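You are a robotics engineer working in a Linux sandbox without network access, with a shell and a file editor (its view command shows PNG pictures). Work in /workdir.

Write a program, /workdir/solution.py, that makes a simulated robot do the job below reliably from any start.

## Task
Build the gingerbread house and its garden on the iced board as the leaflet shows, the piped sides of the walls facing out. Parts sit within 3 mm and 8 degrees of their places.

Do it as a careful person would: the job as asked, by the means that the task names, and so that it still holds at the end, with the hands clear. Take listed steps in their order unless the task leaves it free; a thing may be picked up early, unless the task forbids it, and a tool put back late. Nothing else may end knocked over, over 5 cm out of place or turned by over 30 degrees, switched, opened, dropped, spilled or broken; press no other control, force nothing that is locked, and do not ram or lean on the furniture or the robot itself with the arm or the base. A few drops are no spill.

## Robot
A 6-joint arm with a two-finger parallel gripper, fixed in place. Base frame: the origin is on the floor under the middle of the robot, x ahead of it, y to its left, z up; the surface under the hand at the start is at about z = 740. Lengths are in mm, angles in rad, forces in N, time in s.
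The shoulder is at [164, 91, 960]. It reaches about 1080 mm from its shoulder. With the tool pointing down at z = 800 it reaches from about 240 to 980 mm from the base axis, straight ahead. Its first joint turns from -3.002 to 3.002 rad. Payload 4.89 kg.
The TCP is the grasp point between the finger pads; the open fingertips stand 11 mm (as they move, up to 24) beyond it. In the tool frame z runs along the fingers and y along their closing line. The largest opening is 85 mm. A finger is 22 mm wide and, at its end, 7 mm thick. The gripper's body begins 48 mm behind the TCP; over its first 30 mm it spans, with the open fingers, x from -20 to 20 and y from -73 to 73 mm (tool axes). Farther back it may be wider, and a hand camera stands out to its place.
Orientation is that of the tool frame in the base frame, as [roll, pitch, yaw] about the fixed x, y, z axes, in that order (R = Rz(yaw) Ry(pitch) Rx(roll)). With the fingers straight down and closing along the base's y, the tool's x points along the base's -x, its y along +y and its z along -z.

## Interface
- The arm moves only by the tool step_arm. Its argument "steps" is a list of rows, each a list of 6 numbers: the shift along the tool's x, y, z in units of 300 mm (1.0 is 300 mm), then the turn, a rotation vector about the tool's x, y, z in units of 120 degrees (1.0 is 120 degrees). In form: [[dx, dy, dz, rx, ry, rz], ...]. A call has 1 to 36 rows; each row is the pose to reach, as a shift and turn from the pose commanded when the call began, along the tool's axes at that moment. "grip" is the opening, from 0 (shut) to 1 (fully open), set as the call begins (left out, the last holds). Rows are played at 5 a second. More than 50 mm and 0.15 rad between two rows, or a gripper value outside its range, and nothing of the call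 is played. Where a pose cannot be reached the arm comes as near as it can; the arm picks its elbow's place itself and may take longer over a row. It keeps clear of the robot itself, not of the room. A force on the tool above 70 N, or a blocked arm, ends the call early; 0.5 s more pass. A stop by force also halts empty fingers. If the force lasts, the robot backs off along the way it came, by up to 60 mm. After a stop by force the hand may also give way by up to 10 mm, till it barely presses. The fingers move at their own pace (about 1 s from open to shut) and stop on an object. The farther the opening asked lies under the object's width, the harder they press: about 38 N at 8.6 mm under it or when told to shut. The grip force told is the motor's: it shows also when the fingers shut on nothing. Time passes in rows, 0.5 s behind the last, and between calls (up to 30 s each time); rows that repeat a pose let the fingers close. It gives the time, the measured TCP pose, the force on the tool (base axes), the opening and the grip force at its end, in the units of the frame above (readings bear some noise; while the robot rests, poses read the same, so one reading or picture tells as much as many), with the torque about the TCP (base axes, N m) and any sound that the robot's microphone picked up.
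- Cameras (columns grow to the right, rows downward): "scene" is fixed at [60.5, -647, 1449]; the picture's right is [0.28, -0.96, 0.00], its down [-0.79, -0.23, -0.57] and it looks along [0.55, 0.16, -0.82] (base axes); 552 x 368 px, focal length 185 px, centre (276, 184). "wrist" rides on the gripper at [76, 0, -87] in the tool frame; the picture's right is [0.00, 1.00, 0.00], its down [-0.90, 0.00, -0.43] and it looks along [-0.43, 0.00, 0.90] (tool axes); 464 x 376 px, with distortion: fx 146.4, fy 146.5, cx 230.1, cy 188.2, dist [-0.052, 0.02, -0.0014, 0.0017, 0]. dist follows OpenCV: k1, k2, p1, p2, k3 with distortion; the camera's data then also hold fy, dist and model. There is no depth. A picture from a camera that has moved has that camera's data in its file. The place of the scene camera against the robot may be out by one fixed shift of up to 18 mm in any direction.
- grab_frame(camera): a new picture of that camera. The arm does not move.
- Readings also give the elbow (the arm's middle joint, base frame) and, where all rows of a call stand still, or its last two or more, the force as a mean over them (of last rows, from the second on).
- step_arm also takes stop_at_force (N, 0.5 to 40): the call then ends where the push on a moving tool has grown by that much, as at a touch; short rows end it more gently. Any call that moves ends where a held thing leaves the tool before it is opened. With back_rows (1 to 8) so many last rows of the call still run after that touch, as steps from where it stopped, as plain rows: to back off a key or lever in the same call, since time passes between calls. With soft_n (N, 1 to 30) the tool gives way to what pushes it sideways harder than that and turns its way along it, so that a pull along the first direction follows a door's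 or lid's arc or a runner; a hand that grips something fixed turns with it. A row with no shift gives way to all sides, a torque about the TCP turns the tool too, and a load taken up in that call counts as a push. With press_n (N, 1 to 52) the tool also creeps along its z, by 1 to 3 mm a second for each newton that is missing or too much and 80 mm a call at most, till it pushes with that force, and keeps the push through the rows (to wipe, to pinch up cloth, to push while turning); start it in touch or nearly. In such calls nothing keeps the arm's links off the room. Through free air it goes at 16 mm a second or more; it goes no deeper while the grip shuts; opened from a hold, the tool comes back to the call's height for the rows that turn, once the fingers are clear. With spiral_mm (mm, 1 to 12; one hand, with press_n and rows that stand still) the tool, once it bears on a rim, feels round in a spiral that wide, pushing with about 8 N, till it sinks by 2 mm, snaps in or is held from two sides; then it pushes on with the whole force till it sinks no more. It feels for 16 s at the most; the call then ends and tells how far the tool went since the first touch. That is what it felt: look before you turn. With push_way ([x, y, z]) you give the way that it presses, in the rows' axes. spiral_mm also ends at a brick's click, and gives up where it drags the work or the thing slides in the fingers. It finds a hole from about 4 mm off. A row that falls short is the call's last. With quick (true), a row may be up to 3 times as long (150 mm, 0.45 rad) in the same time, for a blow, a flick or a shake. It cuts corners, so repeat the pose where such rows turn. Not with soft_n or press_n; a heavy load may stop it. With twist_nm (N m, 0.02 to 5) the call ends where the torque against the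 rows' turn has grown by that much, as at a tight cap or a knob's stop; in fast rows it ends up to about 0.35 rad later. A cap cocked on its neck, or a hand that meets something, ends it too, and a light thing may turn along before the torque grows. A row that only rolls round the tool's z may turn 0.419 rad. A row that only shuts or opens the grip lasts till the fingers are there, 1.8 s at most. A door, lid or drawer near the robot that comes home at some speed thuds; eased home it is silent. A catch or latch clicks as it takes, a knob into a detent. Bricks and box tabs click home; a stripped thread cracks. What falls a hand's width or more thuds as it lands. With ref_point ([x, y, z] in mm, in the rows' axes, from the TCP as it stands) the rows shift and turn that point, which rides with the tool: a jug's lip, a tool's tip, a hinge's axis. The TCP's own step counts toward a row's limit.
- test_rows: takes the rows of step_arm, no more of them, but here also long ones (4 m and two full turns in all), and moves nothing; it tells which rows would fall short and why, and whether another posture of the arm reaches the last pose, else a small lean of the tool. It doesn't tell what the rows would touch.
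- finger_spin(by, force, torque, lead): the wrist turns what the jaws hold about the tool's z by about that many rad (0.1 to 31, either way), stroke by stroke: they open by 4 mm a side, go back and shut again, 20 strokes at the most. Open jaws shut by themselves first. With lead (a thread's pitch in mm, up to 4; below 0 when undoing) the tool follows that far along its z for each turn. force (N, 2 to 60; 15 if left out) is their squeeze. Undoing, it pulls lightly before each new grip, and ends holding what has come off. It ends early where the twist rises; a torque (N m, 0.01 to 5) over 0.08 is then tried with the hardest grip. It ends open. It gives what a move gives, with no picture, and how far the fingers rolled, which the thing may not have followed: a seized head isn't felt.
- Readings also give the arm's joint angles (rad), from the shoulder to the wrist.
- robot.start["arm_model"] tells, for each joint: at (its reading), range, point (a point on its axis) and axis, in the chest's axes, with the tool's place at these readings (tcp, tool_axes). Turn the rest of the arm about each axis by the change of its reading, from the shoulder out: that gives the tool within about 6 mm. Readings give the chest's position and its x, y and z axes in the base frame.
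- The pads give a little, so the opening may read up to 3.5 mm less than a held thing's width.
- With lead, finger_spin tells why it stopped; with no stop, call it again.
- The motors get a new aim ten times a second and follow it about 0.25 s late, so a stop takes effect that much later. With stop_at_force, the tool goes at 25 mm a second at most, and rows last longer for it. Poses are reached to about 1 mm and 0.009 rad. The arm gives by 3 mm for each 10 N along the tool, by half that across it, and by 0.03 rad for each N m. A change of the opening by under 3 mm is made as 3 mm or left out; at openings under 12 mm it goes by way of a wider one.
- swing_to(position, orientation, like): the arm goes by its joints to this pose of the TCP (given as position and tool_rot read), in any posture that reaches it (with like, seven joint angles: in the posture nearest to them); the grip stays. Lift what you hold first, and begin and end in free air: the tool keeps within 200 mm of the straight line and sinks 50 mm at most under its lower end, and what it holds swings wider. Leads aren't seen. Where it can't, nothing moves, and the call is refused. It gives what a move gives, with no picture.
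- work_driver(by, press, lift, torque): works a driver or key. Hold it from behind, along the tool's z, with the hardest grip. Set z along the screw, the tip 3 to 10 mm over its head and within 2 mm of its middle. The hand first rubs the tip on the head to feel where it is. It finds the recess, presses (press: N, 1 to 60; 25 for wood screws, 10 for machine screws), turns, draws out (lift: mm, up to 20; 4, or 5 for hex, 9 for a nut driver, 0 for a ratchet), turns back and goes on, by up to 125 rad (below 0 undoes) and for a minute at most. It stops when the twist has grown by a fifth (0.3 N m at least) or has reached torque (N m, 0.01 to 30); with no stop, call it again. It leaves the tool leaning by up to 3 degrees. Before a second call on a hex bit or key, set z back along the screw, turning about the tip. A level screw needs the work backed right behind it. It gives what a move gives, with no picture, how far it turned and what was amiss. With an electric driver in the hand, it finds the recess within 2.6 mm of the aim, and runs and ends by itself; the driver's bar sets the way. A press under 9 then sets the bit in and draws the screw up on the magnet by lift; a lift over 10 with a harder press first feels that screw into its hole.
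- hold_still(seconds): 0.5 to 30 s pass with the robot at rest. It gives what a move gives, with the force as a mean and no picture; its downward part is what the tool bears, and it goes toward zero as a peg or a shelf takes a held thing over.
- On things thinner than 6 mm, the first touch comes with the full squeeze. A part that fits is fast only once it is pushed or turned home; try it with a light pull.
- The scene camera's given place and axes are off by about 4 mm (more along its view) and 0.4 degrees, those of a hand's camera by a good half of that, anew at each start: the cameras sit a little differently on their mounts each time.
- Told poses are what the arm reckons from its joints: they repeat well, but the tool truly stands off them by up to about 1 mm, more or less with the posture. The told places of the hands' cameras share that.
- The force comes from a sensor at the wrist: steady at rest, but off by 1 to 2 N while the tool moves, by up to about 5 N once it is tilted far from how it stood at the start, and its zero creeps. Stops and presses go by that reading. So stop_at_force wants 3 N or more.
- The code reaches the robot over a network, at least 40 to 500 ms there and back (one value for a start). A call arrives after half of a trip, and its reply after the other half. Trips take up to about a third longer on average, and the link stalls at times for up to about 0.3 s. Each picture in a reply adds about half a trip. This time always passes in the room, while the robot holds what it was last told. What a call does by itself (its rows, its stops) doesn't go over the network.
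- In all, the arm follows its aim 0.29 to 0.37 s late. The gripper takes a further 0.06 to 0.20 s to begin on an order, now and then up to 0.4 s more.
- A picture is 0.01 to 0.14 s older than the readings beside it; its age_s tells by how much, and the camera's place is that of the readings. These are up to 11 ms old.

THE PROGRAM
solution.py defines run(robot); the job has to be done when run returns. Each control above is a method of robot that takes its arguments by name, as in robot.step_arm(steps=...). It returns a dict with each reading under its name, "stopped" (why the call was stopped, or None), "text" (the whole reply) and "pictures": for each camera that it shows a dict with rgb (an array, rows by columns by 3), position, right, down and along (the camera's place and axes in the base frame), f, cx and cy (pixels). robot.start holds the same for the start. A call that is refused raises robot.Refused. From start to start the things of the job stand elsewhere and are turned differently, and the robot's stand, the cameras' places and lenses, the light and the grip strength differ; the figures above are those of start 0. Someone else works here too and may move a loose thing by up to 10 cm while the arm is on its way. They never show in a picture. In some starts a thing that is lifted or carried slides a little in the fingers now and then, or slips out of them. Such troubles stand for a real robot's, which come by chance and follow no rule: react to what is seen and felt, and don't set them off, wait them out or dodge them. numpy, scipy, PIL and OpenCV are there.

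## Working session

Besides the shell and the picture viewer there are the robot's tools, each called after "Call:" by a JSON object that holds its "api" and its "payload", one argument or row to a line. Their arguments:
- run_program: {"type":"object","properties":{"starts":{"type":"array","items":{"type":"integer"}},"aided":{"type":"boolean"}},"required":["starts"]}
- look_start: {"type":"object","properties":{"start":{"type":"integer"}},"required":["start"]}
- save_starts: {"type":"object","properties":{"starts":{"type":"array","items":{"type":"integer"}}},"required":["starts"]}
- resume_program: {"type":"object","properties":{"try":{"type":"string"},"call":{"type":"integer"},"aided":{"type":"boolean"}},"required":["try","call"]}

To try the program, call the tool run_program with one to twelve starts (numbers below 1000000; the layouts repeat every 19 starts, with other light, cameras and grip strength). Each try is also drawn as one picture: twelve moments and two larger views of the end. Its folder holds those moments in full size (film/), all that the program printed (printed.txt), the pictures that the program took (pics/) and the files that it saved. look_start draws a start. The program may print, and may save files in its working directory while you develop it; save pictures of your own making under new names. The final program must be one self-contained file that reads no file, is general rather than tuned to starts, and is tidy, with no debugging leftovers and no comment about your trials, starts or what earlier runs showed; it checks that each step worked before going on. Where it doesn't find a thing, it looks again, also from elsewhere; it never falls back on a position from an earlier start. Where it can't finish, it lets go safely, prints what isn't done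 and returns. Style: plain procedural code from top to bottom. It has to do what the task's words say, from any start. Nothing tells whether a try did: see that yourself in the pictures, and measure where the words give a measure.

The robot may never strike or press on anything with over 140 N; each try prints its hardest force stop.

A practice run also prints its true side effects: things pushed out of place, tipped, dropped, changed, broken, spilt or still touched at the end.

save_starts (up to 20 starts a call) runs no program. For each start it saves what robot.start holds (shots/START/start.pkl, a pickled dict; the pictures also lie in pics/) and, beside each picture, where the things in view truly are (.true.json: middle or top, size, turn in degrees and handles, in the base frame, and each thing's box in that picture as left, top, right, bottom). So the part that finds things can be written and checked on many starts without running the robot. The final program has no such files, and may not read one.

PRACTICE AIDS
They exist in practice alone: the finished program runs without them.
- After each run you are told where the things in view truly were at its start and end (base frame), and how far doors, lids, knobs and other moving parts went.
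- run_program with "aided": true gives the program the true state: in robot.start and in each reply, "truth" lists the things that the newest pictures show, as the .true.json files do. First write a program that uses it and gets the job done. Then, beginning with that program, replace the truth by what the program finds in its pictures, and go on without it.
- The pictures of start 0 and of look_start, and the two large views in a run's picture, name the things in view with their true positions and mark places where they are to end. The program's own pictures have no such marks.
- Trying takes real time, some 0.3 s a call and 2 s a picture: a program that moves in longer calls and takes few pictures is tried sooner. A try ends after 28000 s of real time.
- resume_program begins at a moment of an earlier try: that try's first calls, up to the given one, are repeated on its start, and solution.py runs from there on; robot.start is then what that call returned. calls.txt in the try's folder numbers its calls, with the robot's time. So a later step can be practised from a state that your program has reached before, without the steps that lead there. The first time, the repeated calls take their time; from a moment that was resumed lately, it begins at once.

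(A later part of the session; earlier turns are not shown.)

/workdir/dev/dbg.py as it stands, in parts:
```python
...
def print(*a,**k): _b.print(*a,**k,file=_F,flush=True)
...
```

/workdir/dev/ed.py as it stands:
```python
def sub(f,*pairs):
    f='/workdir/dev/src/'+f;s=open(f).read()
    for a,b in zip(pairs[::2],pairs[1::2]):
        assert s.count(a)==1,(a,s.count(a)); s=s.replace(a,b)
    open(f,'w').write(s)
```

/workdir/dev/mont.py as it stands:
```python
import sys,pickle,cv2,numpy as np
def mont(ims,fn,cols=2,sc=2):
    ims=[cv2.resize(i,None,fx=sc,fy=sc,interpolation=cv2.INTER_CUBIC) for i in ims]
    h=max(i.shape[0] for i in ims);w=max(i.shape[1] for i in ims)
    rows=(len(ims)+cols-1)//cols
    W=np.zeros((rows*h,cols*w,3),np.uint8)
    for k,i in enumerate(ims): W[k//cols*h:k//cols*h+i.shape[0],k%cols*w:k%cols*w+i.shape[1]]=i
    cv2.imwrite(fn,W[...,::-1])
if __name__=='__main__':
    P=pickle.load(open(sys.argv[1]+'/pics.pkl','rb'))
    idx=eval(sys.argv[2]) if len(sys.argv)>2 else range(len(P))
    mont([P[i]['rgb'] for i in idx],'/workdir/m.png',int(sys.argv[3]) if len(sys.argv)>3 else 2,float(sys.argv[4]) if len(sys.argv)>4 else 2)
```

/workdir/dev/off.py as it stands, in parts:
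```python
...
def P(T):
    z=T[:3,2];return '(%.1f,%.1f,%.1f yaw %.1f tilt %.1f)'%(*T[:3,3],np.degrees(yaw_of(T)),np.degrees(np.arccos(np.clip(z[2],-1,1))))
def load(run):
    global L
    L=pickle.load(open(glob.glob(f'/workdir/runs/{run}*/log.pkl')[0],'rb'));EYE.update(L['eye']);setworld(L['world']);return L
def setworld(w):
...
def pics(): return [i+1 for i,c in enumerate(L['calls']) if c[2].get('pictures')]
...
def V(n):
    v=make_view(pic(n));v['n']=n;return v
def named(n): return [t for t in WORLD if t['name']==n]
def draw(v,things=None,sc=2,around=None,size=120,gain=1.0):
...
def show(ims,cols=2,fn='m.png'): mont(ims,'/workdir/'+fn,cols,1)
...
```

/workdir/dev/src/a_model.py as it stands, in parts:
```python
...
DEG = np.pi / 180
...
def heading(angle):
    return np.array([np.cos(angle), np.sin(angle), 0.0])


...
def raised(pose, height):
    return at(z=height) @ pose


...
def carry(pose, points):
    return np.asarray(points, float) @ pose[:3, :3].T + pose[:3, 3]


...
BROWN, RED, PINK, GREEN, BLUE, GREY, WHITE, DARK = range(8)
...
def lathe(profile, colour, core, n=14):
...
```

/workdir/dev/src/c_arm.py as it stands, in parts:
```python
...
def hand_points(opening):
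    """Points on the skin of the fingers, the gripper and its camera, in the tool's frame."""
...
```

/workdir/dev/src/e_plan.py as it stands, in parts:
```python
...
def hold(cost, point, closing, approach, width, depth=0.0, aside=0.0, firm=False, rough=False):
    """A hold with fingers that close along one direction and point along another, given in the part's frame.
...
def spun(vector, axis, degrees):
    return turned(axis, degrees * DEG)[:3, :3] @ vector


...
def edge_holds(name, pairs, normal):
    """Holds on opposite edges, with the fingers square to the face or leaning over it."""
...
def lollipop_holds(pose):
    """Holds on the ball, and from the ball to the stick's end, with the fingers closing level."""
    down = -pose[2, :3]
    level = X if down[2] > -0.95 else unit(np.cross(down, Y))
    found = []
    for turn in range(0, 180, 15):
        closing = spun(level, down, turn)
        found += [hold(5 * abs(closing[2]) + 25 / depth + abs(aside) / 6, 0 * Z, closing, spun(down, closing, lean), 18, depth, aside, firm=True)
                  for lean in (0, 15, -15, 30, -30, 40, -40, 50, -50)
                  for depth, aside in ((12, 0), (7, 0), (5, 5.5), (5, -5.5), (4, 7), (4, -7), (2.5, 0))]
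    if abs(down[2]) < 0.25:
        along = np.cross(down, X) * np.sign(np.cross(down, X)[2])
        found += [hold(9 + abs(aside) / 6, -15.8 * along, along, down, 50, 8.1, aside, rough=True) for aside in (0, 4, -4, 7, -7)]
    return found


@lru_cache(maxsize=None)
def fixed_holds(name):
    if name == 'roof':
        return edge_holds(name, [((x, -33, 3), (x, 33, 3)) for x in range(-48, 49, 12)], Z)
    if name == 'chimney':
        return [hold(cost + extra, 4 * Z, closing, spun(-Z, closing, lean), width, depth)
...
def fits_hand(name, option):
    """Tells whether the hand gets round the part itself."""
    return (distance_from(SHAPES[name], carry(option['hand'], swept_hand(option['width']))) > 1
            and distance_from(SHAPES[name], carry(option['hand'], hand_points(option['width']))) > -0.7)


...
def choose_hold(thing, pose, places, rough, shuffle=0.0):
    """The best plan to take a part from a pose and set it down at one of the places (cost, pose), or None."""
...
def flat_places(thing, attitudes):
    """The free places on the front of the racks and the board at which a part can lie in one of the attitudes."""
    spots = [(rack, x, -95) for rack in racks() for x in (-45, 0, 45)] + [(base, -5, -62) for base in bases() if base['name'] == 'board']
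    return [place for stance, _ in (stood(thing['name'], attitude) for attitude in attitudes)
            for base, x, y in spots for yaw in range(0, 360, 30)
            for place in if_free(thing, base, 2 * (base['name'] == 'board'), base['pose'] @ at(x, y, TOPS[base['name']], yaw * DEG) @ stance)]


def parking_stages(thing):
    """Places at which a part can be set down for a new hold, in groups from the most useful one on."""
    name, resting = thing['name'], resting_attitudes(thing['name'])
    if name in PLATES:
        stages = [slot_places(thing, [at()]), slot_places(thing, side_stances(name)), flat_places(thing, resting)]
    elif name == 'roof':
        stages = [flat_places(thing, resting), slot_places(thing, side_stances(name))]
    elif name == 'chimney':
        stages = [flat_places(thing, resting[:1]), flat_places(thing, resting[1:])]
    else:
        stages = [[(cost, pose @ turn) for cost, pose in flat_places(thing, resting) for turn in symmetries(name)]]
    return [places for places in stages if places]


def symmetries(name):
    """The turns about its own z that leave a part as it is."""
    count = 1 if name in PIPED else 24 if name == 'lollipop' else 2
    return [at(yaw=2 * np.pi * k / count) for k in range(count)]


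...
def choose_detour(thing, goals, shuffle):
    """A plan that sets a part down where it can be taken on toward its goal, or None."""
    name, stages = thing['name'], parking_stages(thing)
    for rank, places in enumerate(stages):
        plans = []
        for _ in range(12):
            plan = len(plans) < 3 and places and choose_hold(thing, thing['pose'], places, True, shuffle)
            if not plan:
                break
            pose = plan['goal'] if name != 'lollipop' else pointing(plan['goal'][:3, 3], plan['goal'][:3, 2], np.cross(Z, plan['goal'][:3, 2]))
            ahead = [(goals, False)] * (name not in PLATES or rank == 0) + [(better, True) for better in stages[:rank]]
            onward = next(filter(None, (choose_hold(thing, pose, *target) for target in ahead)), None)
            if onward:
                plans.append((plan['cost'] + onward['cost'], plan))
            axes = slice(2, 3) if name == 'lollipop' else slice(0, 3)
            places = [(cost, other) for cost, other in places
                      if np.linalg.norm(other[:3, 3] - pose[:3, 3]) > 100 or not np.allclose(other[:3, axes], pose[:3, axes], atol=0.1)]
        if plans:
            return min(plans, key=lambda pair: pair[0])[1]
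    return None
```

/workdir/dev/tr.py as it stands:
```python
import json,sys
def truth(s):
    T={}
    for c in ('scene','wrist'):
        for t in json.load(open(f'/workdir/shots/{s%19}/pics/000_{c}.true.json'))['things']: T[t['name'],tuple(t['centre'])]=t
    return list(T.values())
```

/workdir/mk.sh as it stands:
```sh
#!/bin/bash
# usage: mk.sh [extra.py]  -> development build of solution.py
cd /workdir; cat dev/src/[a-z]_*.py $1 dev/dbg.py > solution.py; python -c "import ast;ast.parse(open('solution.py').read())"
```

```bash
cd /workdir && grep -n -A12 "roof" runs/019_start199/log.txt | grep -v "fit " | sed -n 1,60p | cut -c1-220; ls dev; grep -n "roof" dev/src_old4/*.py | cut -c1-220
```

```text
17-===== wall
20-plan (np.float64(1.3), '(820.6,-263.1,804.5 yaw -137.5 tilt 179.9)', '(661.7,-529.0,810.4 yaw 40.1 tilt 180.0)')
21-gripview 49
--
91:===== roof
93-plan None
94-detour (784.4,-106.8,773.4 yaw 93.3 tilt 167.4) (649.6,-224.0,754.0 yaw -120.0 tilt 0.0)
95-gripview 135
96:gripped roof 59.3 [-0.56  0.08 -1.58 -0.   -0.   -0.  ] [-0.5  0.3  3.2]
98:===== roof
100-===== ridge
103-plan (np.float64(1.1), '(229.7,-709.2,791.9 yaw 48.2 tilt 179.9)', '(637.2,-500.3,880.4 yaw 40.0 tilt 180.0)')
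104-gripview 151
105-gripped ridge 4.3 [ 0.2   0.19  0.23  0.   -0.    0.  ] [-0.3  0.   0.1]
106-held ridge 154 3.9 [[-1.0, 0.0, -0.002, -0.1068], [0.0, 1.0, -0.0, 0.0], [0.002, -0.0, -1.0, 47.7068], [0.0, 0.0, 0.0, 1.0]]
108-  lower 19.0 [-0.03 -0.16 -0.19 -0.   -0.   -0.  ] [0.6 0.4 0.1]
109-  lower 13.5 [-0.38 -0.06 -0.19 -0.   -0.   -0.  ] [0.3 0.2 0.6]
110-  lower 8.5 [-0.1  -0.09 -0.09 -0.   -0.   -0.  ] [0.  0.2 0.1]
111-  lower 3 [-0.39 -0.2   0.01 -0.   -0.   -0.  ] [0.1 0.2 0.1]
--
302:roof:lost roof:lost chim:trie snow:unse
cal.py
cam.py
dbg.py
e1.py
e2.py
e3.py
e4.py
e5.py
e6.py
e7.py
e8.py
e9.py
ed.py
lib0.py
mont.py
off.py
src
src_old4
t_board.py
t_chim.py
t_plan.py
tr.py
x1.py
x2.py
dev/src_old4/a_model.py:171:    'roof': [block(116, 66, 0, 6, BROWN, 6), lathe([(9, 6), (9, 15), (7.5, 19), (5, 21)], RED, 5)],
dev/src_old4/d_find.py:8:    'roof': (RED, (80, 900), [at(z=-14) @ turned(axis, 15 * DEG) for axis in (0 * X, X, -X, Y, -Y)]),
dev/src_old4/e_plan.py:23:    if name == 'roof':
dev/src_old4/e_plan.py:96:    attitudes = {'roof': [np.eye(4)], 'lollipop': [turned(X, 80 * DEG)],
dev/src_old4/g_run.py:3:def roof_place(side):
dev/src_old4/g_run.py:15:    ('roof', roof_place(1), [], 2),
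dev/src_old4/g_run.py:16:    ('roof', roof_place(-1), [], 2),
dev/src_old4/g_run.py:38:    for name, count in (('roof', 2), ('lollipop', 2), ('chimney', 1)):
```

```bash
cd /workdir && for r in 017_start8 018_start18 020_start197; do echo "## $r"; cat runs/$r/printed.txt | head -50 | cut -c1-200; [ -f runs/$r/log.txt ] && grep -v " fit " runs/$r/log.txt | tail -50 | cut -c1-200; done
```

```text
## 017_start8
B at 75.6 0.1 [0.5, -0.6, 0.0]
B 64.0 25.5 [0.1, -0.5, 2.9]
B up 63.6 24.8 [0.2, -0.1, -0.5]
B down 63.6 24.8 [-0.3, 0.4, 2.1]
calls 28 real 37 cpu 1
A 21 21.6 0.1 [0.5, -0.8, -0.1]
A 17.5 17.6 0.5 [0.5, -0.7, 0.0]
A up 17.6 1.0 [-0.2, 0.8, -0.5]
A down 17.6 0.8 [0.5, 0.4, -0.5]
B at 75.6 0.1 [0.5, -0.6, 0.0]
B 64.0 25.5 [0.1, -0.5, 2.9]
B up 63.6 24.8 [0.2, -0.1, -0.5]
B down 63.6 24.8 [-0.3, 0.4, 2.1]
## 018_start18
tip 12 11.7 24.4 [-1.3  0.2  0.5] model 23.99075444722007
calls 85 real 162 cpu 14
  ! 66 stopped in row 23: the force on the tool changed by as much as was asked; the commanded pose now lies on the row's line, as far along as the tool got []
tip 85 85.1 10.9 [-0.1 -0.6  0.3] model 9.951919548872764
  ! 69 stopped in row 16: the force on the tool changed by as much as was asked; the commanded pose now lies on the row's line, as far along as the tool got []
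tip 70 70.8 16.1 [-0.5 -0.2  0.9] model 15.475556231240173
  ! 72 stopped in row 14: the force on the tool changed by as much as was asked; the commanded pose now lies on the row's line, as far along as the tool got []
tip 60 60.7 18.9 [-0.3  0.8  0.9] model 18.228246552383432
  ! 75 stopped in row 12: the force on the tool changed by as much as was asked; the commanded pose now lies on the row's line, as far along as the tool got []
tip 45 44.9 21.9 [ 0.7 -0.2  1.7] model 21.245711860380137
  ! 78 stopped in row 10: the force on the tool changed by as much as was asked; the commanded pose now lies on the row's line, as far along as the tool got []
tip 30 30.4 23.5 [1.1 0.3 0.8] model 23.11333369786668
  ! 81 stopped in row 9: the force on the tool changed by as much as was asked; the commanded pose now lies on the row's line, as far along as the tool got []
tip 18 17.6 24.3 [-0.1 -0.3  0.7] model 23.857877690697272
  ! 84 stopped in row 9: the force on the tool changed by as much as was asked; the commanded pose now lies on the row's line, as far along as the tool got []
tip 12 11.7 24.4 [-1.3  0.2  0.5] model 23.99075444722007
## 020_start197
X roof 17 first 17.7 0.1 X  17.7 0.0
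X roof 16.5 first 16.3 0.2 X  16.3 0.0
X roof 16 first 16.3 0.1 X  16.3 0.0
X roof 17.5 first 17.7 0.0 X  17.7 0.0
calls 130 real 279 cpu 29
X wall 7 first 6.8 0.1 X  6.8 0.1
X wall 6.2 first 6.1 2.0 X  6.1 2.1
X wall 5.6 first 6.1 0.2 X  6.1 0.1
X wall 5 first 6.1 6.8 X  6.1 6.8
X wall 4 first 4.8 38.8 X  4.8 38.2
X wall 6.2 first 6.1 0.0 X  6.1 0.0
X wall 2 first 4.8 38.6 X  4.8 38.5
X wall 6.2 first 6.1 0.1 X  6.1 0.1
X wall 0 first 4.8 38.4 X  4.8 38.2
X wall 6.2 first 6.1 0.0 X  6.1 0.0
X wall 5.6 first 6.1 0.2 X  6.1 0.0
X fence 5.5 first 6.1 0.1 X  6.1 0.1
X fence 4.5 first 6.1 7.7 X  6.1 8.0
X fence 3.5 first 5.1 39.9 X  5.1 40.2
X fence 5.5 first 6.1 0.0 X  6.1 0.1
X chimney 21.5 first 22.0 0.1 X  22.0 0.0
X chimney 21 first 21.7 2.3 X  21.7 1.8
X chimney 20.5 first 21.7 3.5 X  21.7 3.7
X chimney 20 first 21.7 5.9 X  21.7 5.9
X chimney 21.5 first 21.7 1.9 X  21.7 1.5
X roof 17.5 first 17.7 0.1 X  17.7 0.0
X roof 17 first 17.7 0.1 X  17.7 0.0
X roof 16.5 first 16.3 0.2 X  16.3 0.0
X roof 16 first 16.3 0.1 X  16.3 0.0
X roof 17.5 first 17.7 0.0 X  17.7 0.0
```

```bash
cd /workdir && cat dev/x1.py dev/x2.py | cut -c1-220; grep -n -B1 -A6 "===== roof" runs/019_start200/log.txt | cut -c1-200; tail -2 runs/019_start200/log.txt; sed -n 15,45p dev/src_old4/e_plan.py; python - <<'E'
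import sys;sys.path.insert(0,'dev')
from tr import truth
import numpy as np
for s in range(19):
    T=truth(s);b=[t for t in T if t['name']=='iced board'][0]
    c=np.array(b['centre'][:2])-(60,0)
    print(s,b['centre'],b['yaw'],'r %.0f bearing %.0f'%(np.hypot(*c),np.degrees(np.arctan2(c[1],c[0]))),[(t['centre'],t['tilt']) for t in T if t['name']=='roof biscuit'])
E
```

```text
def run(robot):
    take_reading(robot.start, anew=True)
    board, views = find_board(robot)
    racks = [find_rack(robot, name, board, views) for name in RACK_SLOTS]
    n = []
    for name, count in (('roof', 2), ('lollipop', 2), ('chimney', 1)):
        found = find_loose(robot, name, count, views)
        print('FOUND', name, [_p(t['pose']) for t in found]); n.append(len(found))
    print(' ' * 160); print(n)
def run(robot):
    take_reading(robot.start, anew=True)
    board, views = find_board(robot)
    for name in RACK_SLOTS:
        find_rack(robot, name, board, views)
    for name, count in (('roof', 1), ('chimney', 1)):
        find_loose(robot, name, count, views)
    def rep(s):
        r=robot.hold_still(seconds=1.0); print('X',s,r['opening'],r['finger_force'])
    for name,wide,asks in (('wall',15,(7,6.2,5.6,5,4,6.2,2,6.2,0,6.2,5.6)),('fence',15,(5.5,4.5,3.5,5.5)),('chimney',31,(21.5,21,20.5,20,21.5)),('roof',27,(17.5,17,16.5,16,17.5))):
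        t=[t for t in WORLD if t['name']==name][0];locate(robot,t)
        tool=[h[1] for h in (holds(t) if name!='roof' else [(0,t['pose']@hold(a,0,(0,0,7.5))) for a in (0,np.pi)]) if reachable(h[1])][0]
        travel(robot,raised(tool,40),grip=wide/85);move(robot,tool,step=10)
        for o in asks:
            set_fingers(robot,o);print('X',name,o,'first',ARM['opening'],_LOG['calls'][-1][2]['finger_force'],end=' ');rep('')
            set_fingers(robot,wide)
        move(robot,raised(tool,40))
84-   fit door [120] share 0.66 d [-0.2 -0.1 -0.   0.4 -0.  -0. ] (616.9,-476.4,750.0 yaw -141.6 tilt 0.4)
85:===== roof
86-   fit roof [122, 124] share 0.81 d [ 0.1  0.   0.6  0.2 -0.5 -0.2] (145.2,-576.0,754.6 yaw -117.7 tilt 0.6)
87-   fit roof [122, 124] share 0.79 d [ 0.2  0.   0.   0.  -0.   0.1] (145.1,-576.2,754.0 yaw -117.6 tilt 0.0)
88-plan (np.float64(5.6), '(145.1,-576.2,772.9 yaw 62.4 tilt 180.0)', '(552.3,-498.3,842.9 yaw 38.4 tilt 140.0)')
89-gripview 128
90-gripped roof 60.5 [ 0.11 -0.44 -1.83 -0.    0.   -0.  ] [0.7 0.6 3.6]
91-   fit roof [132, 134] share 0.50 d [ 0.1 -2.4  0.6 -0.2 -0.  -0.1] (143.0,-575.2,754.6 yaw -117.7 tilt 0.2)
--
97-   fit roof [142, 144] share 0.45 d [ 0.1  0.1  0.   0.  -0.   0.3] (140.2,-573.5,754.0 yaw -117.6 tilt 0.0)
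98:===== roof
99-   fit roof [146, 148] share 0.43 d [ 0.  -0.   0.1  0.6 -0.5 -0.2] (140.2,-573.6,754.1 yaw -117.9 tilt 0.8)
100-   fit roof [146, 148] share 0.43 d [ 0.2  0.1 -0.   0.  -0.   0.1] (140.2,-573.8,754.0 yaw -117.7 tilt 0.0)
101-===== ridge
102-   fit grey rack [150] share 0.80 d [ 1.2  0.2 -0.   0.  -0.  -0.1] (292.0,-618.7,740.0 yaw -129.1 tilt 0.0)
103-   fit ridge [150] share 0.79 d [ 0.2 -0.  -0.   0.6  0.   0. ] (218.4,-630.0,744.0 yaw -129.0 tilt 0.6)
104-plan (np.float64(1.1), '(218.0,-629.7,791.9 yaw 51.0 tilt 179.4)', '(578.4,-531.2,880.4 yaw 38.4 tilt 180.0)')
                                                                                                                                                                
wall:DROP door:trie roof:lost roof:lost ridg:unse chim:unse fork:unse snow:unse loll:trie

def holds(thing):
    """The ways to take a thing as it stands: cost, the tool's pose, and the width between the fingers."""
    name, pose = thing['name'], thing['pose']
    if name in PLATES:
        tips = (0, 0, corners_of(thing)[:, 2].max() - REACH_OVER[name])
        return [(abs(lean) / 8 + abs(aside) / 5, pose @ hold(closing * DEG, lean * DEG, tips, 0, aside), 6)
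                for closing in (90, 270) for lean in (0, 10, -10, 20, -20) for aside in (0, 6, -6)]
    if name == 'roof':
        return [(abs(x) / 20, pose @ hold(closing * DEG, 0, (x, 0, 1.3), 0, 0, 66), 66)
                for closing in (90, 270) for x in (0, 12, -12, 24, -24, 40, -40)]
    if name == 'chimney':
        level = [k for k in range(2) if abs(pose[2, k]) < 0.5]
        leans = (0, 20, -20, 35, -35, 45, -45, 55, -55)
        middle = carry(pose, (0, 0, 2 if len(level) == 2 else 4))
        return [(abs(lean) / 20 + k, hold(np.arctan2(*pose[1::-1, k] * side), lean * DEG, middle, 6 * (len(level) < 2) * (abs(lean) < 30)),
                 (22, 20)[k]) for k in level for side in (1, -1) for lean in leans]
    across = np.arctan2(pose[0, 2], -pose[1, 2])
    if pose[2, 2] > 0.9:
        return [(abs(lean) / 10, hold(closing * DEG, lean * DEG, pose[:3, 3], 12), 18) for closing in range(0, 360, 30) for lean in (0, 20, -20)]
    return [(abs(lean) / 20 + 6 * abs(np.sin(turn * DEG)) + abs(aside) / 6 + (7 - depth) / 3,
             hold(across + turn * DEG, lean * DEG, pose[:3, 3], depth, aside), 18)
            for turn in range(0, 360, 20) for lean in (0, 15, -15, 30, -30, 40, -40, 50, -50)
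            for depth, aside in ((7, 0), (5, 5.5), (5, -5.5), (4, 7), (4, -7))]


def opening_for(width):
    return width + 9


def room_for_hand(tool, width, thing, pose):
0 [433.0, -540.0, 750.0] -135.0 r 656 bearing -55 [([620.0, -136.0, 764.0], 0), ([49.0, -653.0, 764.0], 0)]
1 [469.0, -504.0, 750.0] -135.0 r 649 bearing -51 [([680.0, -130.0, 764.0], 0), ([64.0, -650.0, 764.0], 0)]
2 [474.0, -582.0, 750.0] -136.0 r 714 bearing -55 [([665.0, -267.0, 764.0], 0), ([90.0, -751.0, 764.0], 0)]
3 [426.0, -474.0, 750.0] -46.0 r 599 bearing -52 [([586.0, -145.0, 764.0], 0), ([93.0, -540.0, 764.0], 0)]
4 [457.0, -425.0, 750.0] -133.0 r 582 bearing -47 [([624.0, -52.0, 764.0], 0), ([72.0, -560.0, 764.0], 0)]
5 [551.0, -604.0, 750.0] -135.0 r 778 bearing -51 [([666.0, -144.0, 764.0], 0), ([69.0, -712.0, 764.0], 0)]
6 [469.0, -363.0, 750.0] -135.0 r 547 bearing -42 [([641.0, 45.0, 764.0], 0), ([78.0, -524.0, 764.0], 0)]
7 [443.0, -522.0, 750.0] 138.0 r 647 bearing -54 [([520.0, -144.0, 764.0], 0), ([-5.0, -666.0, 761.0], 19)]
8 [439.0, -403.0, 750.0] -138.0 r 553 bearing -47 [([585.0, -38.0, 764.0], 0), ([57.0, -516.0, 764.0], 0)]
9 [599.0, -533.0, 750.0] -50.0 r 758 bearing -45 [([783.0, -108.0, 764.0], 13), ([186.0, -671.0, 764.0], 0)]
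10 [618.0, -501.0, 750.0] 129.0 r 750 bearing -42 [([646.0, -49.0, 764.0], 0), ([145.0, -576.0, 764.0], 0)]
11 [513.0, -407.0, 750.0] -131.0 r 609 bearing -42 [([651.0, -71.0, 764.0], 0), ([133.0, -527.0, 764.0], 0)]
12 [575.0, -469.0, 750.0] -135.0 r 697 bearing -42 [([768.0, -76.0, 764.0], 0), ([144.0, -641.0, 764.0], 0)]
13 [469.0, -433.0, 750.0] -135.0 r 596 bearing -47 [([565.0, -155.0, 764.0], 0), ([83.0, -569.0, 764.0], 0)]
14 [581.0, -476.0, 750.0] -137.0 r 706 bearing -42 [([734.0, -59.0, 764.0], 0), ([160.0, -612.0, 764.0], 0)]
15 [463.0, -355.0, 750.0] -36.0 r 537 bearing -41 [([662.0, 75.0, 764.0], 0), ([100.0, -595.0, 764.0], 0)]
16 [492.0, -355.0, 750.0] 141.0 r 559 bearing -39 [([660.0, -52.0, 764.0], 0), ([87.0, -539.0, 764.0], 0)]
17 [414.0, -490.0, 750.0] 134.0 r 604 bearing -54 [([645.0, -157.0, 764.0], 0), ([96.0, -644.0, 764.0], 0)]
18 [532.0, -368.0, 750.0] -135.0 r 599 bearing -38 [([673.0, -10.0, 764.0], 0), ([114.0, -541.0, 764.0], 0)]
```

```bash
cd /workdir && python - <<'E'
exec(open('dev/off.py').read())
load('018_start18')
fs=[f for f in L['fits'] if f['name']=='roof']
print([(f['views'],round(f['share'],2)) for f in fs], pics())
ims=[]
for f in (fs[1],fs[-1]):
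    setworld(f['world']); t=min(named('roof'),key=lambda t:np.linalg.norm(t['pose']-f['pose']))
    for n in f['views']:
        ims.append(draw(V(n),[t],8,carry(t['pose'],(0,0,10)),50,1.3))
        ims.append(draw(V(n),[],8,carry(t['pose'],(0,0,10)),50,1.3))
show(ims,4)
E
```

```text
[] [2, 4, 6, 8, 11, 13, 15, 17, 19, 21, 23, 25, 27, 29, 31, 33, 35, 37, 39, 41, 43, 45, 47, 49, 51, 53, 55, 57, 59, 61, 63]Traceback (most recent call last):
  File "<stdin>", line 6, in <module>
IndexError: list index out of range
```

View /workdir/m.png

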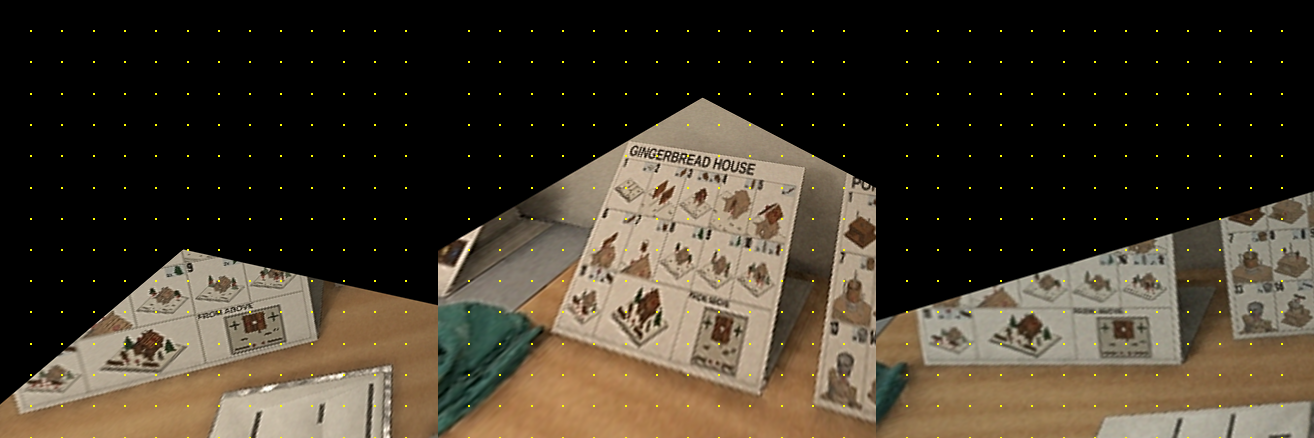

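```bash
cd /workdir && python - <<'E'
exec(open('dev/off.py').read())
load('019_start194')
fs=[f for f in L['fits'] if f['name']=='roof']
print([(f['views'],round(f['share'],2)) for f in fs])
import re
g=[int(x) for x in re.findall(r'gripview (\d+)\ngripped roof',open('runs/019_start194/log.txt').read())]; print(g)
ims=[]
for n in g[:2]:
    f=[f for f in fs if f['views'][-1]<n][-1]
    setworld(f['world']); t=min(named('roof'),key=lambda t:np.linalg.norm(t['pose']-f['pose']))
    for k in (n,f['views'][0]):
        ims.append(draw(V(k),[t],7,carry(t['pose'],(0,0,10)),56,1.3))
        ims.append(draw(V(k),[],7,carry(t['pose'],(0,0,10)),56,1.3))
show(ims,4)
E
```

```text
[([25, 27], np.float64(0.7)), ([25, 27], np.float64(0.67)), ([29, 31], np.float64(0.64)), ([29, 31], np.float64(0.62)), ([130, 132], np.float64(0.67)), ([130, 132], np.float64(0.66)), ([144], np.float64(0.54)), ([146, 148], np.float64(0.05))]
[136]
```

View /workdir/m.png

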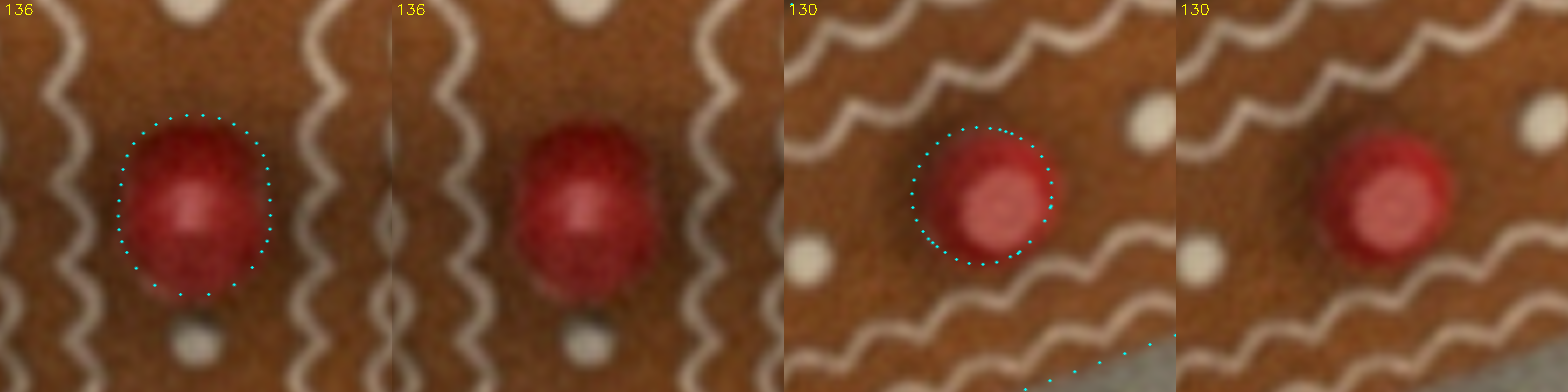

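```bash
cd /workdir && cat > /tmp/e2.py <<'E'
exec(open('dev/ed.py').read())
sub('a_model.py',"lathe([(9, 6), (9, 15), (7.5, 19), (5, 21)], RED, 5)","lathe([(8.7, 6), (7.5, 14), (5, 21)], RED, 5)")
sub('e_plan.py',"""        found += [hold(9 + abs(aside) / 6, -15.8 * along, along, down, 50, 8.1, aside, rough=True) for aside in (0, 4, -4, 7, -7)]
""","""        for turn in (0, 6, -6, 12, -12):
            closing = spun(along, down, turn)
            found += [hold(9 + abs(aside) / 6 + abs(turn) / 4, 4.5 * closing - 20.2 * along, closing, down, 50, 7.7, aside, rough=True)
                      for aside in np.linspace(-1, 1, 7) * (9 - abs(turn) / 3)]
""",
"""@lru_cache(maxsize=None)
def fixed_holds(name):
    if name == 'roof':
        return edge_holds(name, [((x, -33, 3), (x, 33, 3)) for x in range(-48, 49, 12)], Z)
""","""def gumdrop_holds():
    \"\"\"Holds on a roof's gumdrop, which let the tool lean against the roof's slope.\"\"\"
    found = []
    for turn in range(0, 180, 15):
        closing = heading(turn * DEG)
        found += [hold(9 + abs(lean) / 10, (7.5 + 5 * np.sin(abs(lean) * DEG)) * Z, closing, spun(-Z, closing, lean), 17,
                       aside=6 * np.sign(lean)) for lean in range(-35, 36, 5)]
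    return found


@lru_cache(maxsize=None)
def fixed_holds(name):
    if name == 'roof':
        return edge_holds(name, [((x, -33, 3), (x, 33, 3)) for x in range(-48, 49, 12)], Z) + gumdrop_holds()
""",
"""    name, stages = thing['name'], parking_stages(thing)
""","""    name, stages = thing['name'], parking_stages(thing)
    if not choose_hold(thing, goals[0][1], goals, False):
        return None
""")
E
python /tmp/e2.py; python - <<'E'
exec(open('dev/off.py').read())
for o in gumdrop_holds()[:15]:
    p=carry(o['hand'],hand_points(17)); print(round(o['cost'],1),p[:,2].min().round(1),fits_hand('roof',o),end=' | ')
E
time python dev/t_plan.py 019_start199 019_start200 019_start195 019_start196 019_start201 2>&1 | grep -E "##|roof|lolli"
```

```text
12.5 0.6 False | 12.0 1.5 False | 11.5 2.4 False | 11.0 3.4 False | 10.5 4.4 False | 10.0 5.4 False | 9.5 6.5 False | 9.0 7.5 True | 9.5 6.5 False | 10.0 5.4 False | 10.5 4.4 False | 11.0 3.4 False | 11.5 2.4 False | 12.0 1.5 False | 12.5 0.6 False | ## 019_start199
roof 1.2s tilt 12 DETOUR None
roof 0.1s tilt 0 direct cost 7.6 w 66 tips [0.  0.  1.2] appr [ 0.  0. -1.] lean 0->40
lollipop 5.2s tilt 125 DETOUR cost 12.8 w 18 tips [0.  0.7 8. ] appr [ 0.   -0.82  0.57] lean nan->45
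lollipop 0.4s tilt 80 direct cost 12.5 w 18 tips [-0.  -0.3 -7.4] appr [-0.   -0.77 -0.64] lean 30->50
lollipop 0.5s tilt 1 direct cost 3.1 w 18 tips [  0.   -0.2 -12. ] appr [ 0.   -0.02 -1.  ] lean 0->1
## 019_start200
roof 0.1s tilt 0 direct cost 7.6 w 66 tips [0.  0.  1.2] appr [ 0.  0. -1.] lean 0->40
roof 1.4s tilt 0 DETOUR None
lollipop 0.4s tilt 80 direct cost 12.4 w 18 tips [-0.  -0.3 -7.4] appr [-0.   -0.77 -0.64] lean 30->50
lollipop 9.1s tilt 80 DETOUR cost 16.4 w 50 tips [ -0.   -4.9 -16.8] appr [-0.   -0.99 -0.17] lean 0->0
lollipop 0.3s tilt 80 direct cost 12.6 w 18 tips [ 0.  -0.3 -7.4] appr [ 0.   -0.77 -0.64] lean 30->50
## 019_start195
roof 0.1s tilt 0 direct cost 7.5 w 66 tips [0.  0.  1.2] appr [ 0.  0. -1.] lean 0->40
roof 0.1s tilt 0 direct cost 7.7 w 66 tips [0.  0.  1.2] appr [ 0.  0. -1.] lean 0->40
lollipop 0.4s tilt 80 direct cost 12.4 w 18 tips [ 0.  -0.3 -7.4] appr [ 0.   -0.77 -0.64] lean 30->50
lollipop 7.2s tilt 80 DETOUR cost 19.5 w 50 tips [  6.5  -5.  -16.1] appr [ 0.   -0.99 -0.17] lean nan->0
lollipop 0.5s tilt 80 direct cost 12.5 w 18 tips [ 0.  -0.3 -7.4] appr [ 0.   -0.77 -0.64] lean 30->50
## 019_start196
roof 0.1s tilt 0 direct cost 7.6 w 66 tips [0.  0.  1.2] appr [ 0.  0. -1.] lean 0->40
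roof 0.1s tilt 0 direct cost 7.6 w 66 tips [0.  0.  1.2] appr [ 0.  0. -1.] lean 0->40
lollipop 0.5s tilt 80 direct cost 12.4 w 18 tips [ 0.  -0.3 -7.4] appr [ 0.   -0.77 -0.64] lean 30->50
lollipop 2.6s tilt 80 DETOUR None
## 019_start201
roof 0.1s tilt 0 direct cost 7.5 w 66 tips [0.  0.  1.2] appr [ 0.  0. -1.] lean 0->40
roof 0.1s tilt 0 direct cost 7.7 w 66 tips [0.  0.  1.2] appr [ 0.  0. -1.] lean 0->40
lollipop 0.5s tilt 80 direct cost 12.4 w 18 tips [ 0.  -0.3 -7.4] appr [ 0.   -0.77 -0.64] lean 30->50
lollipop 9.5s tilt 80 DETOUR cost 16.8 w 50 tips [ -3.   -4.9 -16.8] appr [-0.   -0.99 -0.17] lean nan->0
lollipop 0.6s tilt 80 direct cost 12.5 w 18 tips [ 0.  -0.3 -7.4] appr [ 0.   -0.77 -0.64] lean 30->50
real	1m0.875s
user	1m1.214s
sys	0m0.851s
```

```bash
cd /workdir && cat > /tmp/e3.py <<'E'
exec(open('dev/ed.py').read())
sub('e_plan.py',"aside=6 * np.sign(lean))","aside=-6 * np.sign(lean))",
"for turn in (0, 6, -6, 12, -12):","for turn in range(-15, 16, 3):",
"hold(9 + abs(aside) / 6 + abs(turn) / 4, 4.5","hold(9 + (abs(aside) + abs(turn) / 3) ** 2 / 20, 4.5",
"np.linspace(-1, 1, 7) * (9 - abs(turn) / 3)]","np.linspace(-1, 1, 9) * (10.3 - abs(turn) / 3)]")
E
python /tmp/e3.py; time python dev/t_plan.py 019_start199 019_start200 019_start196 2>&1 | grep -E "##|roof|lolli"
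python - <<'E'
exec(open('dev/off.py').read())
load('019_start193'); ims=[]
fs=[f for f in L['fits'] if f['name']=='lollipop']
for f in fs: print(f['views'],round(f['share'],2),P(f['pose']))
f=[f for f in fs if f['pose'][2,2]<-.5][0]; setworld(f['world']); t=[t for t in named('lollipop') if t['pose'][2,2]<-.5]
for n in f['views']: ims.append(draw(V(n),t,4,t[0]['pose'][:3,3],110,1.2))
show(ims,2)
E
```

```text
## 019_start199
roof 0.8s tilt 12 direct cost 13.1 w 17 tips [-1.4  5.3 12.1] appr [-0.11  0.41 -0.91] lean 15->17
roof 0.1s tilt 0 direct cost 7.6 w 66 tips [0.  0.  1.2] appr [ 0.  0. -1.] lean 0->40
lollipop 4.9s tilt 125 DETOUR cost 12.8 w 18 tips [0.  0.7 8. ] appr [ 0.   -0.82  0.57] lean nan->45
lollipop 0.4s tilt 80 direct cost 12.5 w 18 tips [-0.  -0.3 -7.4] appr [-0.   -0.77 -0.64] lean 30->50
lollipop 0.4s tilt 1 direct cost 3.1 w 18 tips [  0.   -0.2 -12. ] appr [ 0.   -0.02 -1.  ] lean 0->1
## 019_start200
roof 0.1s tilt 0 direct cost 7.6 w 66 tips [0.  0.  1.2] appr [ 0.  0. -1.] lean 0->40
roof 0.8s tilt 0 direct cost 13.5 w 17 tips [ 0.  -5.4 12.1] appr [ 0.   -0.42 -0.91] lean 25->15
lollipop 0.4s tilt 80 direct cost 12.4 w 18 tips [-0.  -0.3 -7.4] appr [-0.   -0.77 -0.64] lean 30->50
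lollipop 12.1s tilt 80 DETOUR cost 16.4 w 50 tips [ -0.   -4.9 -16.8] appr [-0.   -0.99 -0.17] lean 0->0
lollipop 0.3s tilt 80 direct cost 12.6 w 18 tips [ 0.  -0.3 -7.4] appr [ 0.   -0.77 -0.64] lean 30->50
## 019_start196
roof 0.1s tilt 0 direct cost 7.6 w 66 tips [0.  0.  1.2] appr [ 0.  0. -1.] lean 0->40
roof 0.1s tilt 0 direct cost 7.6 w 66 tips [0.  0.  1.2] appr [ 0.  0. -1.] lean 0->40
lollipop 0.4s tilt 80 direct cost 12.4 w 18 tips [ 0.  -0.3 -7.4] appr [ 0.   -0.77 -0.64] lean 30->50
lollipop 9.0s tilt 80 DETOUR cost 21.6 w 50 tips [ -5.2  -5.1 -15.6] appr [ 0.   -0.99 -0.17] lean nan->0
lollipop 0.5s tilt 80 direct cost 12.5 w 18 tips [-0.  -0.3 -7.4] appr [-0.   -0.77 -0.64] lean 30->50
[33, 35] 0.62 (428.8,-255.8,748.3 yaw 11.8 tilt 5.4)
[33, 35] 0.8 (428.9,-255.8,748.4 yaw -29.1 tilt 152.8)
[37, 39] 0.84 (155.0,-505.0,785.3 yaw -16.8 tilt 4.5)
[293, 295] 0.86 (154.8,-504.8,786.1 yaw 0.0 tilt 1.0)
[309] 0.66 (374.7,-559.9,791.2 yaw 13.7 tilt 0.1)
[311, 313] 0.67 (428.9,-255.7,747.9 yaw -29.1 tilt 152.8)
[311, 313] 0.71 (428.9,-255.6,748.0 yaw -25.5 tilt 152.3)
[315, 317] 0.65 (429.0,-255.6,748.7 yaw -25.5 tilt 152.3)
[315, 317] 0.74 (429.1,-255.7,749.0 yaw -29.2 tilt 152.6)
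[319, 321] 0.65 (429.1,-255.6,748.6 yaw -29.2 tilt 152.6)
[319, 321] 0.73 (429.1,-255.6,748.7 yaw -29.1 tilt 152.6)
real	0m43.457s
user	0m43.759s
sys	0m0.600s
```

View /workdir/m.png

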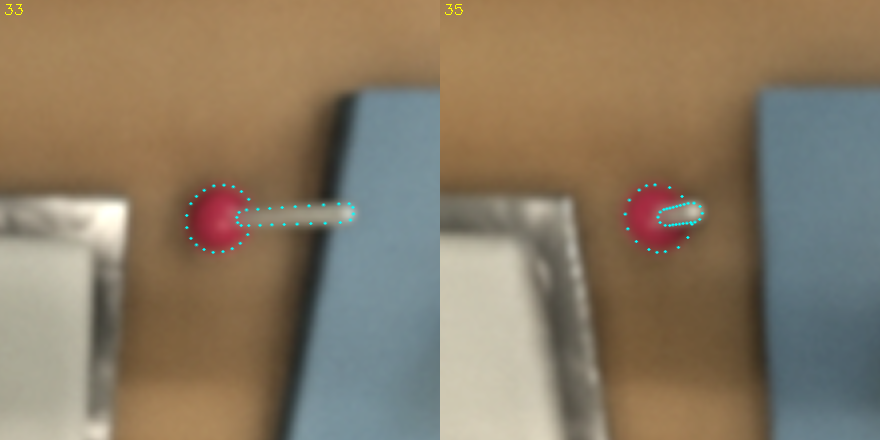

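```bash
cd /workdir && cat > /tmp/e4.py <<'E'
exec(open('dev/ed.py').read())
sub('e_plan.py',"""        stages = [[(cost, pose @ turn) for cost, pose in flat_places(thing, resting) for turn in symmetries(name)]]
""","""        places = [(cost, pose @ turn) for cost, pose in flat_places(thing, resting) for turn in symmetries(name)[::2]]
        stages = [places, [(cost, raised(pose, 5)) for cost, pose in places]]
""")
E
python /tmp/e4.py; time python dev/t_plan.py 019_start193 2>&1 | grep -E "##|lolli"; ./mk.sh
```

```text
## 019_start193
lollipop 0.4s tilt 1 direct cost 3.1 w 18 tips [ -0.2   0.1 -12. ] appr [-0.02  0.01 -1.  ] lean 0->1
lollipop 9.0s tilt 153 DETOUR cost 17.8 w 18 tips [ 0.  -1.7  1.9] appr [ 0.   -0.67  0.74] lean 15->58
lollipop 0.3s tilt 80 direct cost 9.6 w 18 tips [-0.  -5.4 -4.5] appr [-0.   -0.77 -0.64] lean 30->50
real	0m15.807s
user	0m15.952s
sys	0m0.239s
```

Call:
{"api": "run_program", "payload": {
  "starts": [209,218]
}}

```text
start 209: the program ran to its end; ended at 1038 s after 489 calls; force stops 0; side effects: none; picture: runs/021_start209/film.png
truly, at the start (base frame, mm): iced board middle [433.0, -540.0, 750.0], turned -135.0 degrees; biscuit door middle [557.0, -359.0, 769.0], turned -135.0 degrees; ridge biscuit middle [94.0, -732.0, 762.0], turned -135.0 degrees; biscuit chimney middle [513.0, -218.0, 771.0], turned -63.0 degrees; iced snowman middle [239.0, -656.0, 775.0], turned -135.0 degrees; biscuit wall middle [706.0, -288.0, 777.0], turned -135.0 degrees; doorway gable middle [745.0, -334.0, 789.0], turned -135.0 degrees; roof biscuit middle [620.0, -136.0, 764.0], turned -4.0 degrees; forked tree half middle [649.0, -430.0, 779.0], turned -135.0 degrees; pointed tree half middle [607.0, -387.0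, 784.0], turned -135.0 degrees; gingerbread man middle [603.0, -313.0, 778.0], turned -135.0 degrees; biscuit fence middle [674.0, -243.0, 763.0], turned -135.0 degrees; pink lollipop middle [445.0, -310.0, 746.0], turned -118.0 degrees; biscuit wall middle [169.0, -805.0, 777.0], turned -135.0 degrees; window gable middle [215.0, -844.0, 789.0], turned -135.0 degrees; roof biscuit middle [49.0, -653.0, 764.0], turned 24.0 degrees
truly, at the end (base frame, mm): iced board middle [434.0, -539.0, 750.0], turned -135.0 degrees; biscuit door middle [410.0, -544.0, 775.0], turned 135.0 degrees; ridge biscuit middle [469.0, -575.0, 851.0], turned -45.0 degrees; biscuit chimney middle [468.0, -575.0, 872.0], turned -135.0 degrees; iced snowman middle [333.0, -597.0, 781.0], turned -135.0 degrees; biscuit wall middle [496.0, -548.0, 783.0], turned 135.0 degrees; doorway gable middle [440.0, -546.0, 805.0], turned -135.0 degrees; roof biscuit middle [496.0, -549.0, 836.0], turned -45.0 degrees; forked tree half middle [554.0, -503.0, 785.0], turned -135.0 degrees; pointed tree half middle [554.0, -504.0, 800.0], turned 135.0 degrees; gingerbread man middle [454.0, -454.0, 784.0], turned -135.0 degrees; biscuit fence middle [431.0, -402.0, 769.0], turned -135.0 degrees; pink lollipop middle [342.0, -487.0, 775.0], turned -75.0 degrees; window gable middle [497.0, -603.0, 805.0], turned 45.0 degrees; roof biscuit middle [442.0, -601.0, 836.0], turned -45.0 degrees; forked tree half middle [398.0, -659.0, 785.0], turned -135.0 degrees
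amiss[2, 16] NOPLAN-wind NOPLAN-wind FAIL-wind NOPLAN-wind NOPLAN-wind FAIL-wind amiss[16] | Not in place: window gable, lollipop
calls 489 real 1432 cpu 137

start 218: the program ran to its end; ended at 1238 s after 541 calls; force stops 0; side effects: none; picture: runs/021_start218/film.png
truly, at the start (base frame, mm): iced board middle [599.0, -533.0, 750.0], turned -50.0 degrees; biscuit door middle [669.0, -328.0, 769.0], turned -137.0 degrees; ridge biscuit middle [229.0, -710.0, 762.0], turned -131.0 degrees; biscuit chimney middle [737.0, -228.0, 771.0], turned -145.0 degrees; iced snowman middle [369.0, -627.0, 775.0], turned -131.0 degrees; biscuit wall middle [820.0, -263.0, 777.0], turned -137.0 degrees; doorway gable middle [857.0, -311.0, 789.0], turned -137.0 degrees; roof biscuit middle [783.0, -108.0, 764.0], turned 94.0 degrees; forked tree half middle [758.0, -402.0, 779.0], turned -137.0 degrees; pointed tree half middle [718.0, -358.0, 784.0], turned -137.0 degrees; gingerbread man middle [717.0, -284.0, 778.0], turned -137.0 degrees; biscuit fence middle [790.0, -216.0, 763.0], turned -137.0 degrees; pink lollipop middle [605.0, -237.0, 769.0], turned -137.0 degrees; biscuit wall middle [308.0, -779.0, 777.0], turned -131.0 degrees; window gable middle [356.0, -815.0, 789.0], turned -131.0 degrees; roof biscuit middle [186.0, -671.0, 764.0], turned -131.0 degrees
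truly, at the end (base frame, mm): iced board middle [599.0, -533.0, 750.0], turned -50.0 degrees; biscuit door middle [601.0, -556.0, 775.0], turned -140.0 degrees; ridge biscuit middle [229.0, -710.0, 762.0], turned -131.0 degrees; biscuit chimney middle [737.0, -228.0, 771.0], turned -145.0 degrees; iced snowman middle [648.0, -637.0, 781.0], turned -49.0 degrees; biscuit wall middle [661.0, -530.0, 783.0], turned 40.0 degrees; doorway gable middle [606.0, -526.0, 805.0], turned -50.0 degrees; roof biscuit middle [661.0, -529.0, 836.0], turned 40.0 degrees; forked tree half middle [716.0, -578.0, 785.0], turned 130.0 degrees; pointed tree half middle [716.0, -578.0, 800.0], turned -139.0 degrees; gingerbread man middle [516.0, -505.0, 784.0], turned 130.0 degrees; biscuit fence middle [461.0, -525.0, 769.0], turned 131.0 degrees; pink lollipop middle [505.0, -579.0, 775.0], turned -157.0 degrees; biscuit wall middle [612.0, -471.0, 783.0], turned -140.0 degrees; window gable middle [667.0, -474.0, 805.0], turned 130.0 degrees; roof biscuit middle [215.0, -828.0, 750.0], turned 138.0 degrees
DROP-roof seek-roof NOPLAN-roof NOPLAN-roof FAIL-roof det-loll amiss[16, 17, 18, 19] NOPLAN-roof NOPLAN-roof FAIL-roof NOPLAN-roof NOPLAN-roof FAIL-roof | Not in place: roof, ridge, chimney
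calls 541 real 1643 cpu 208
```

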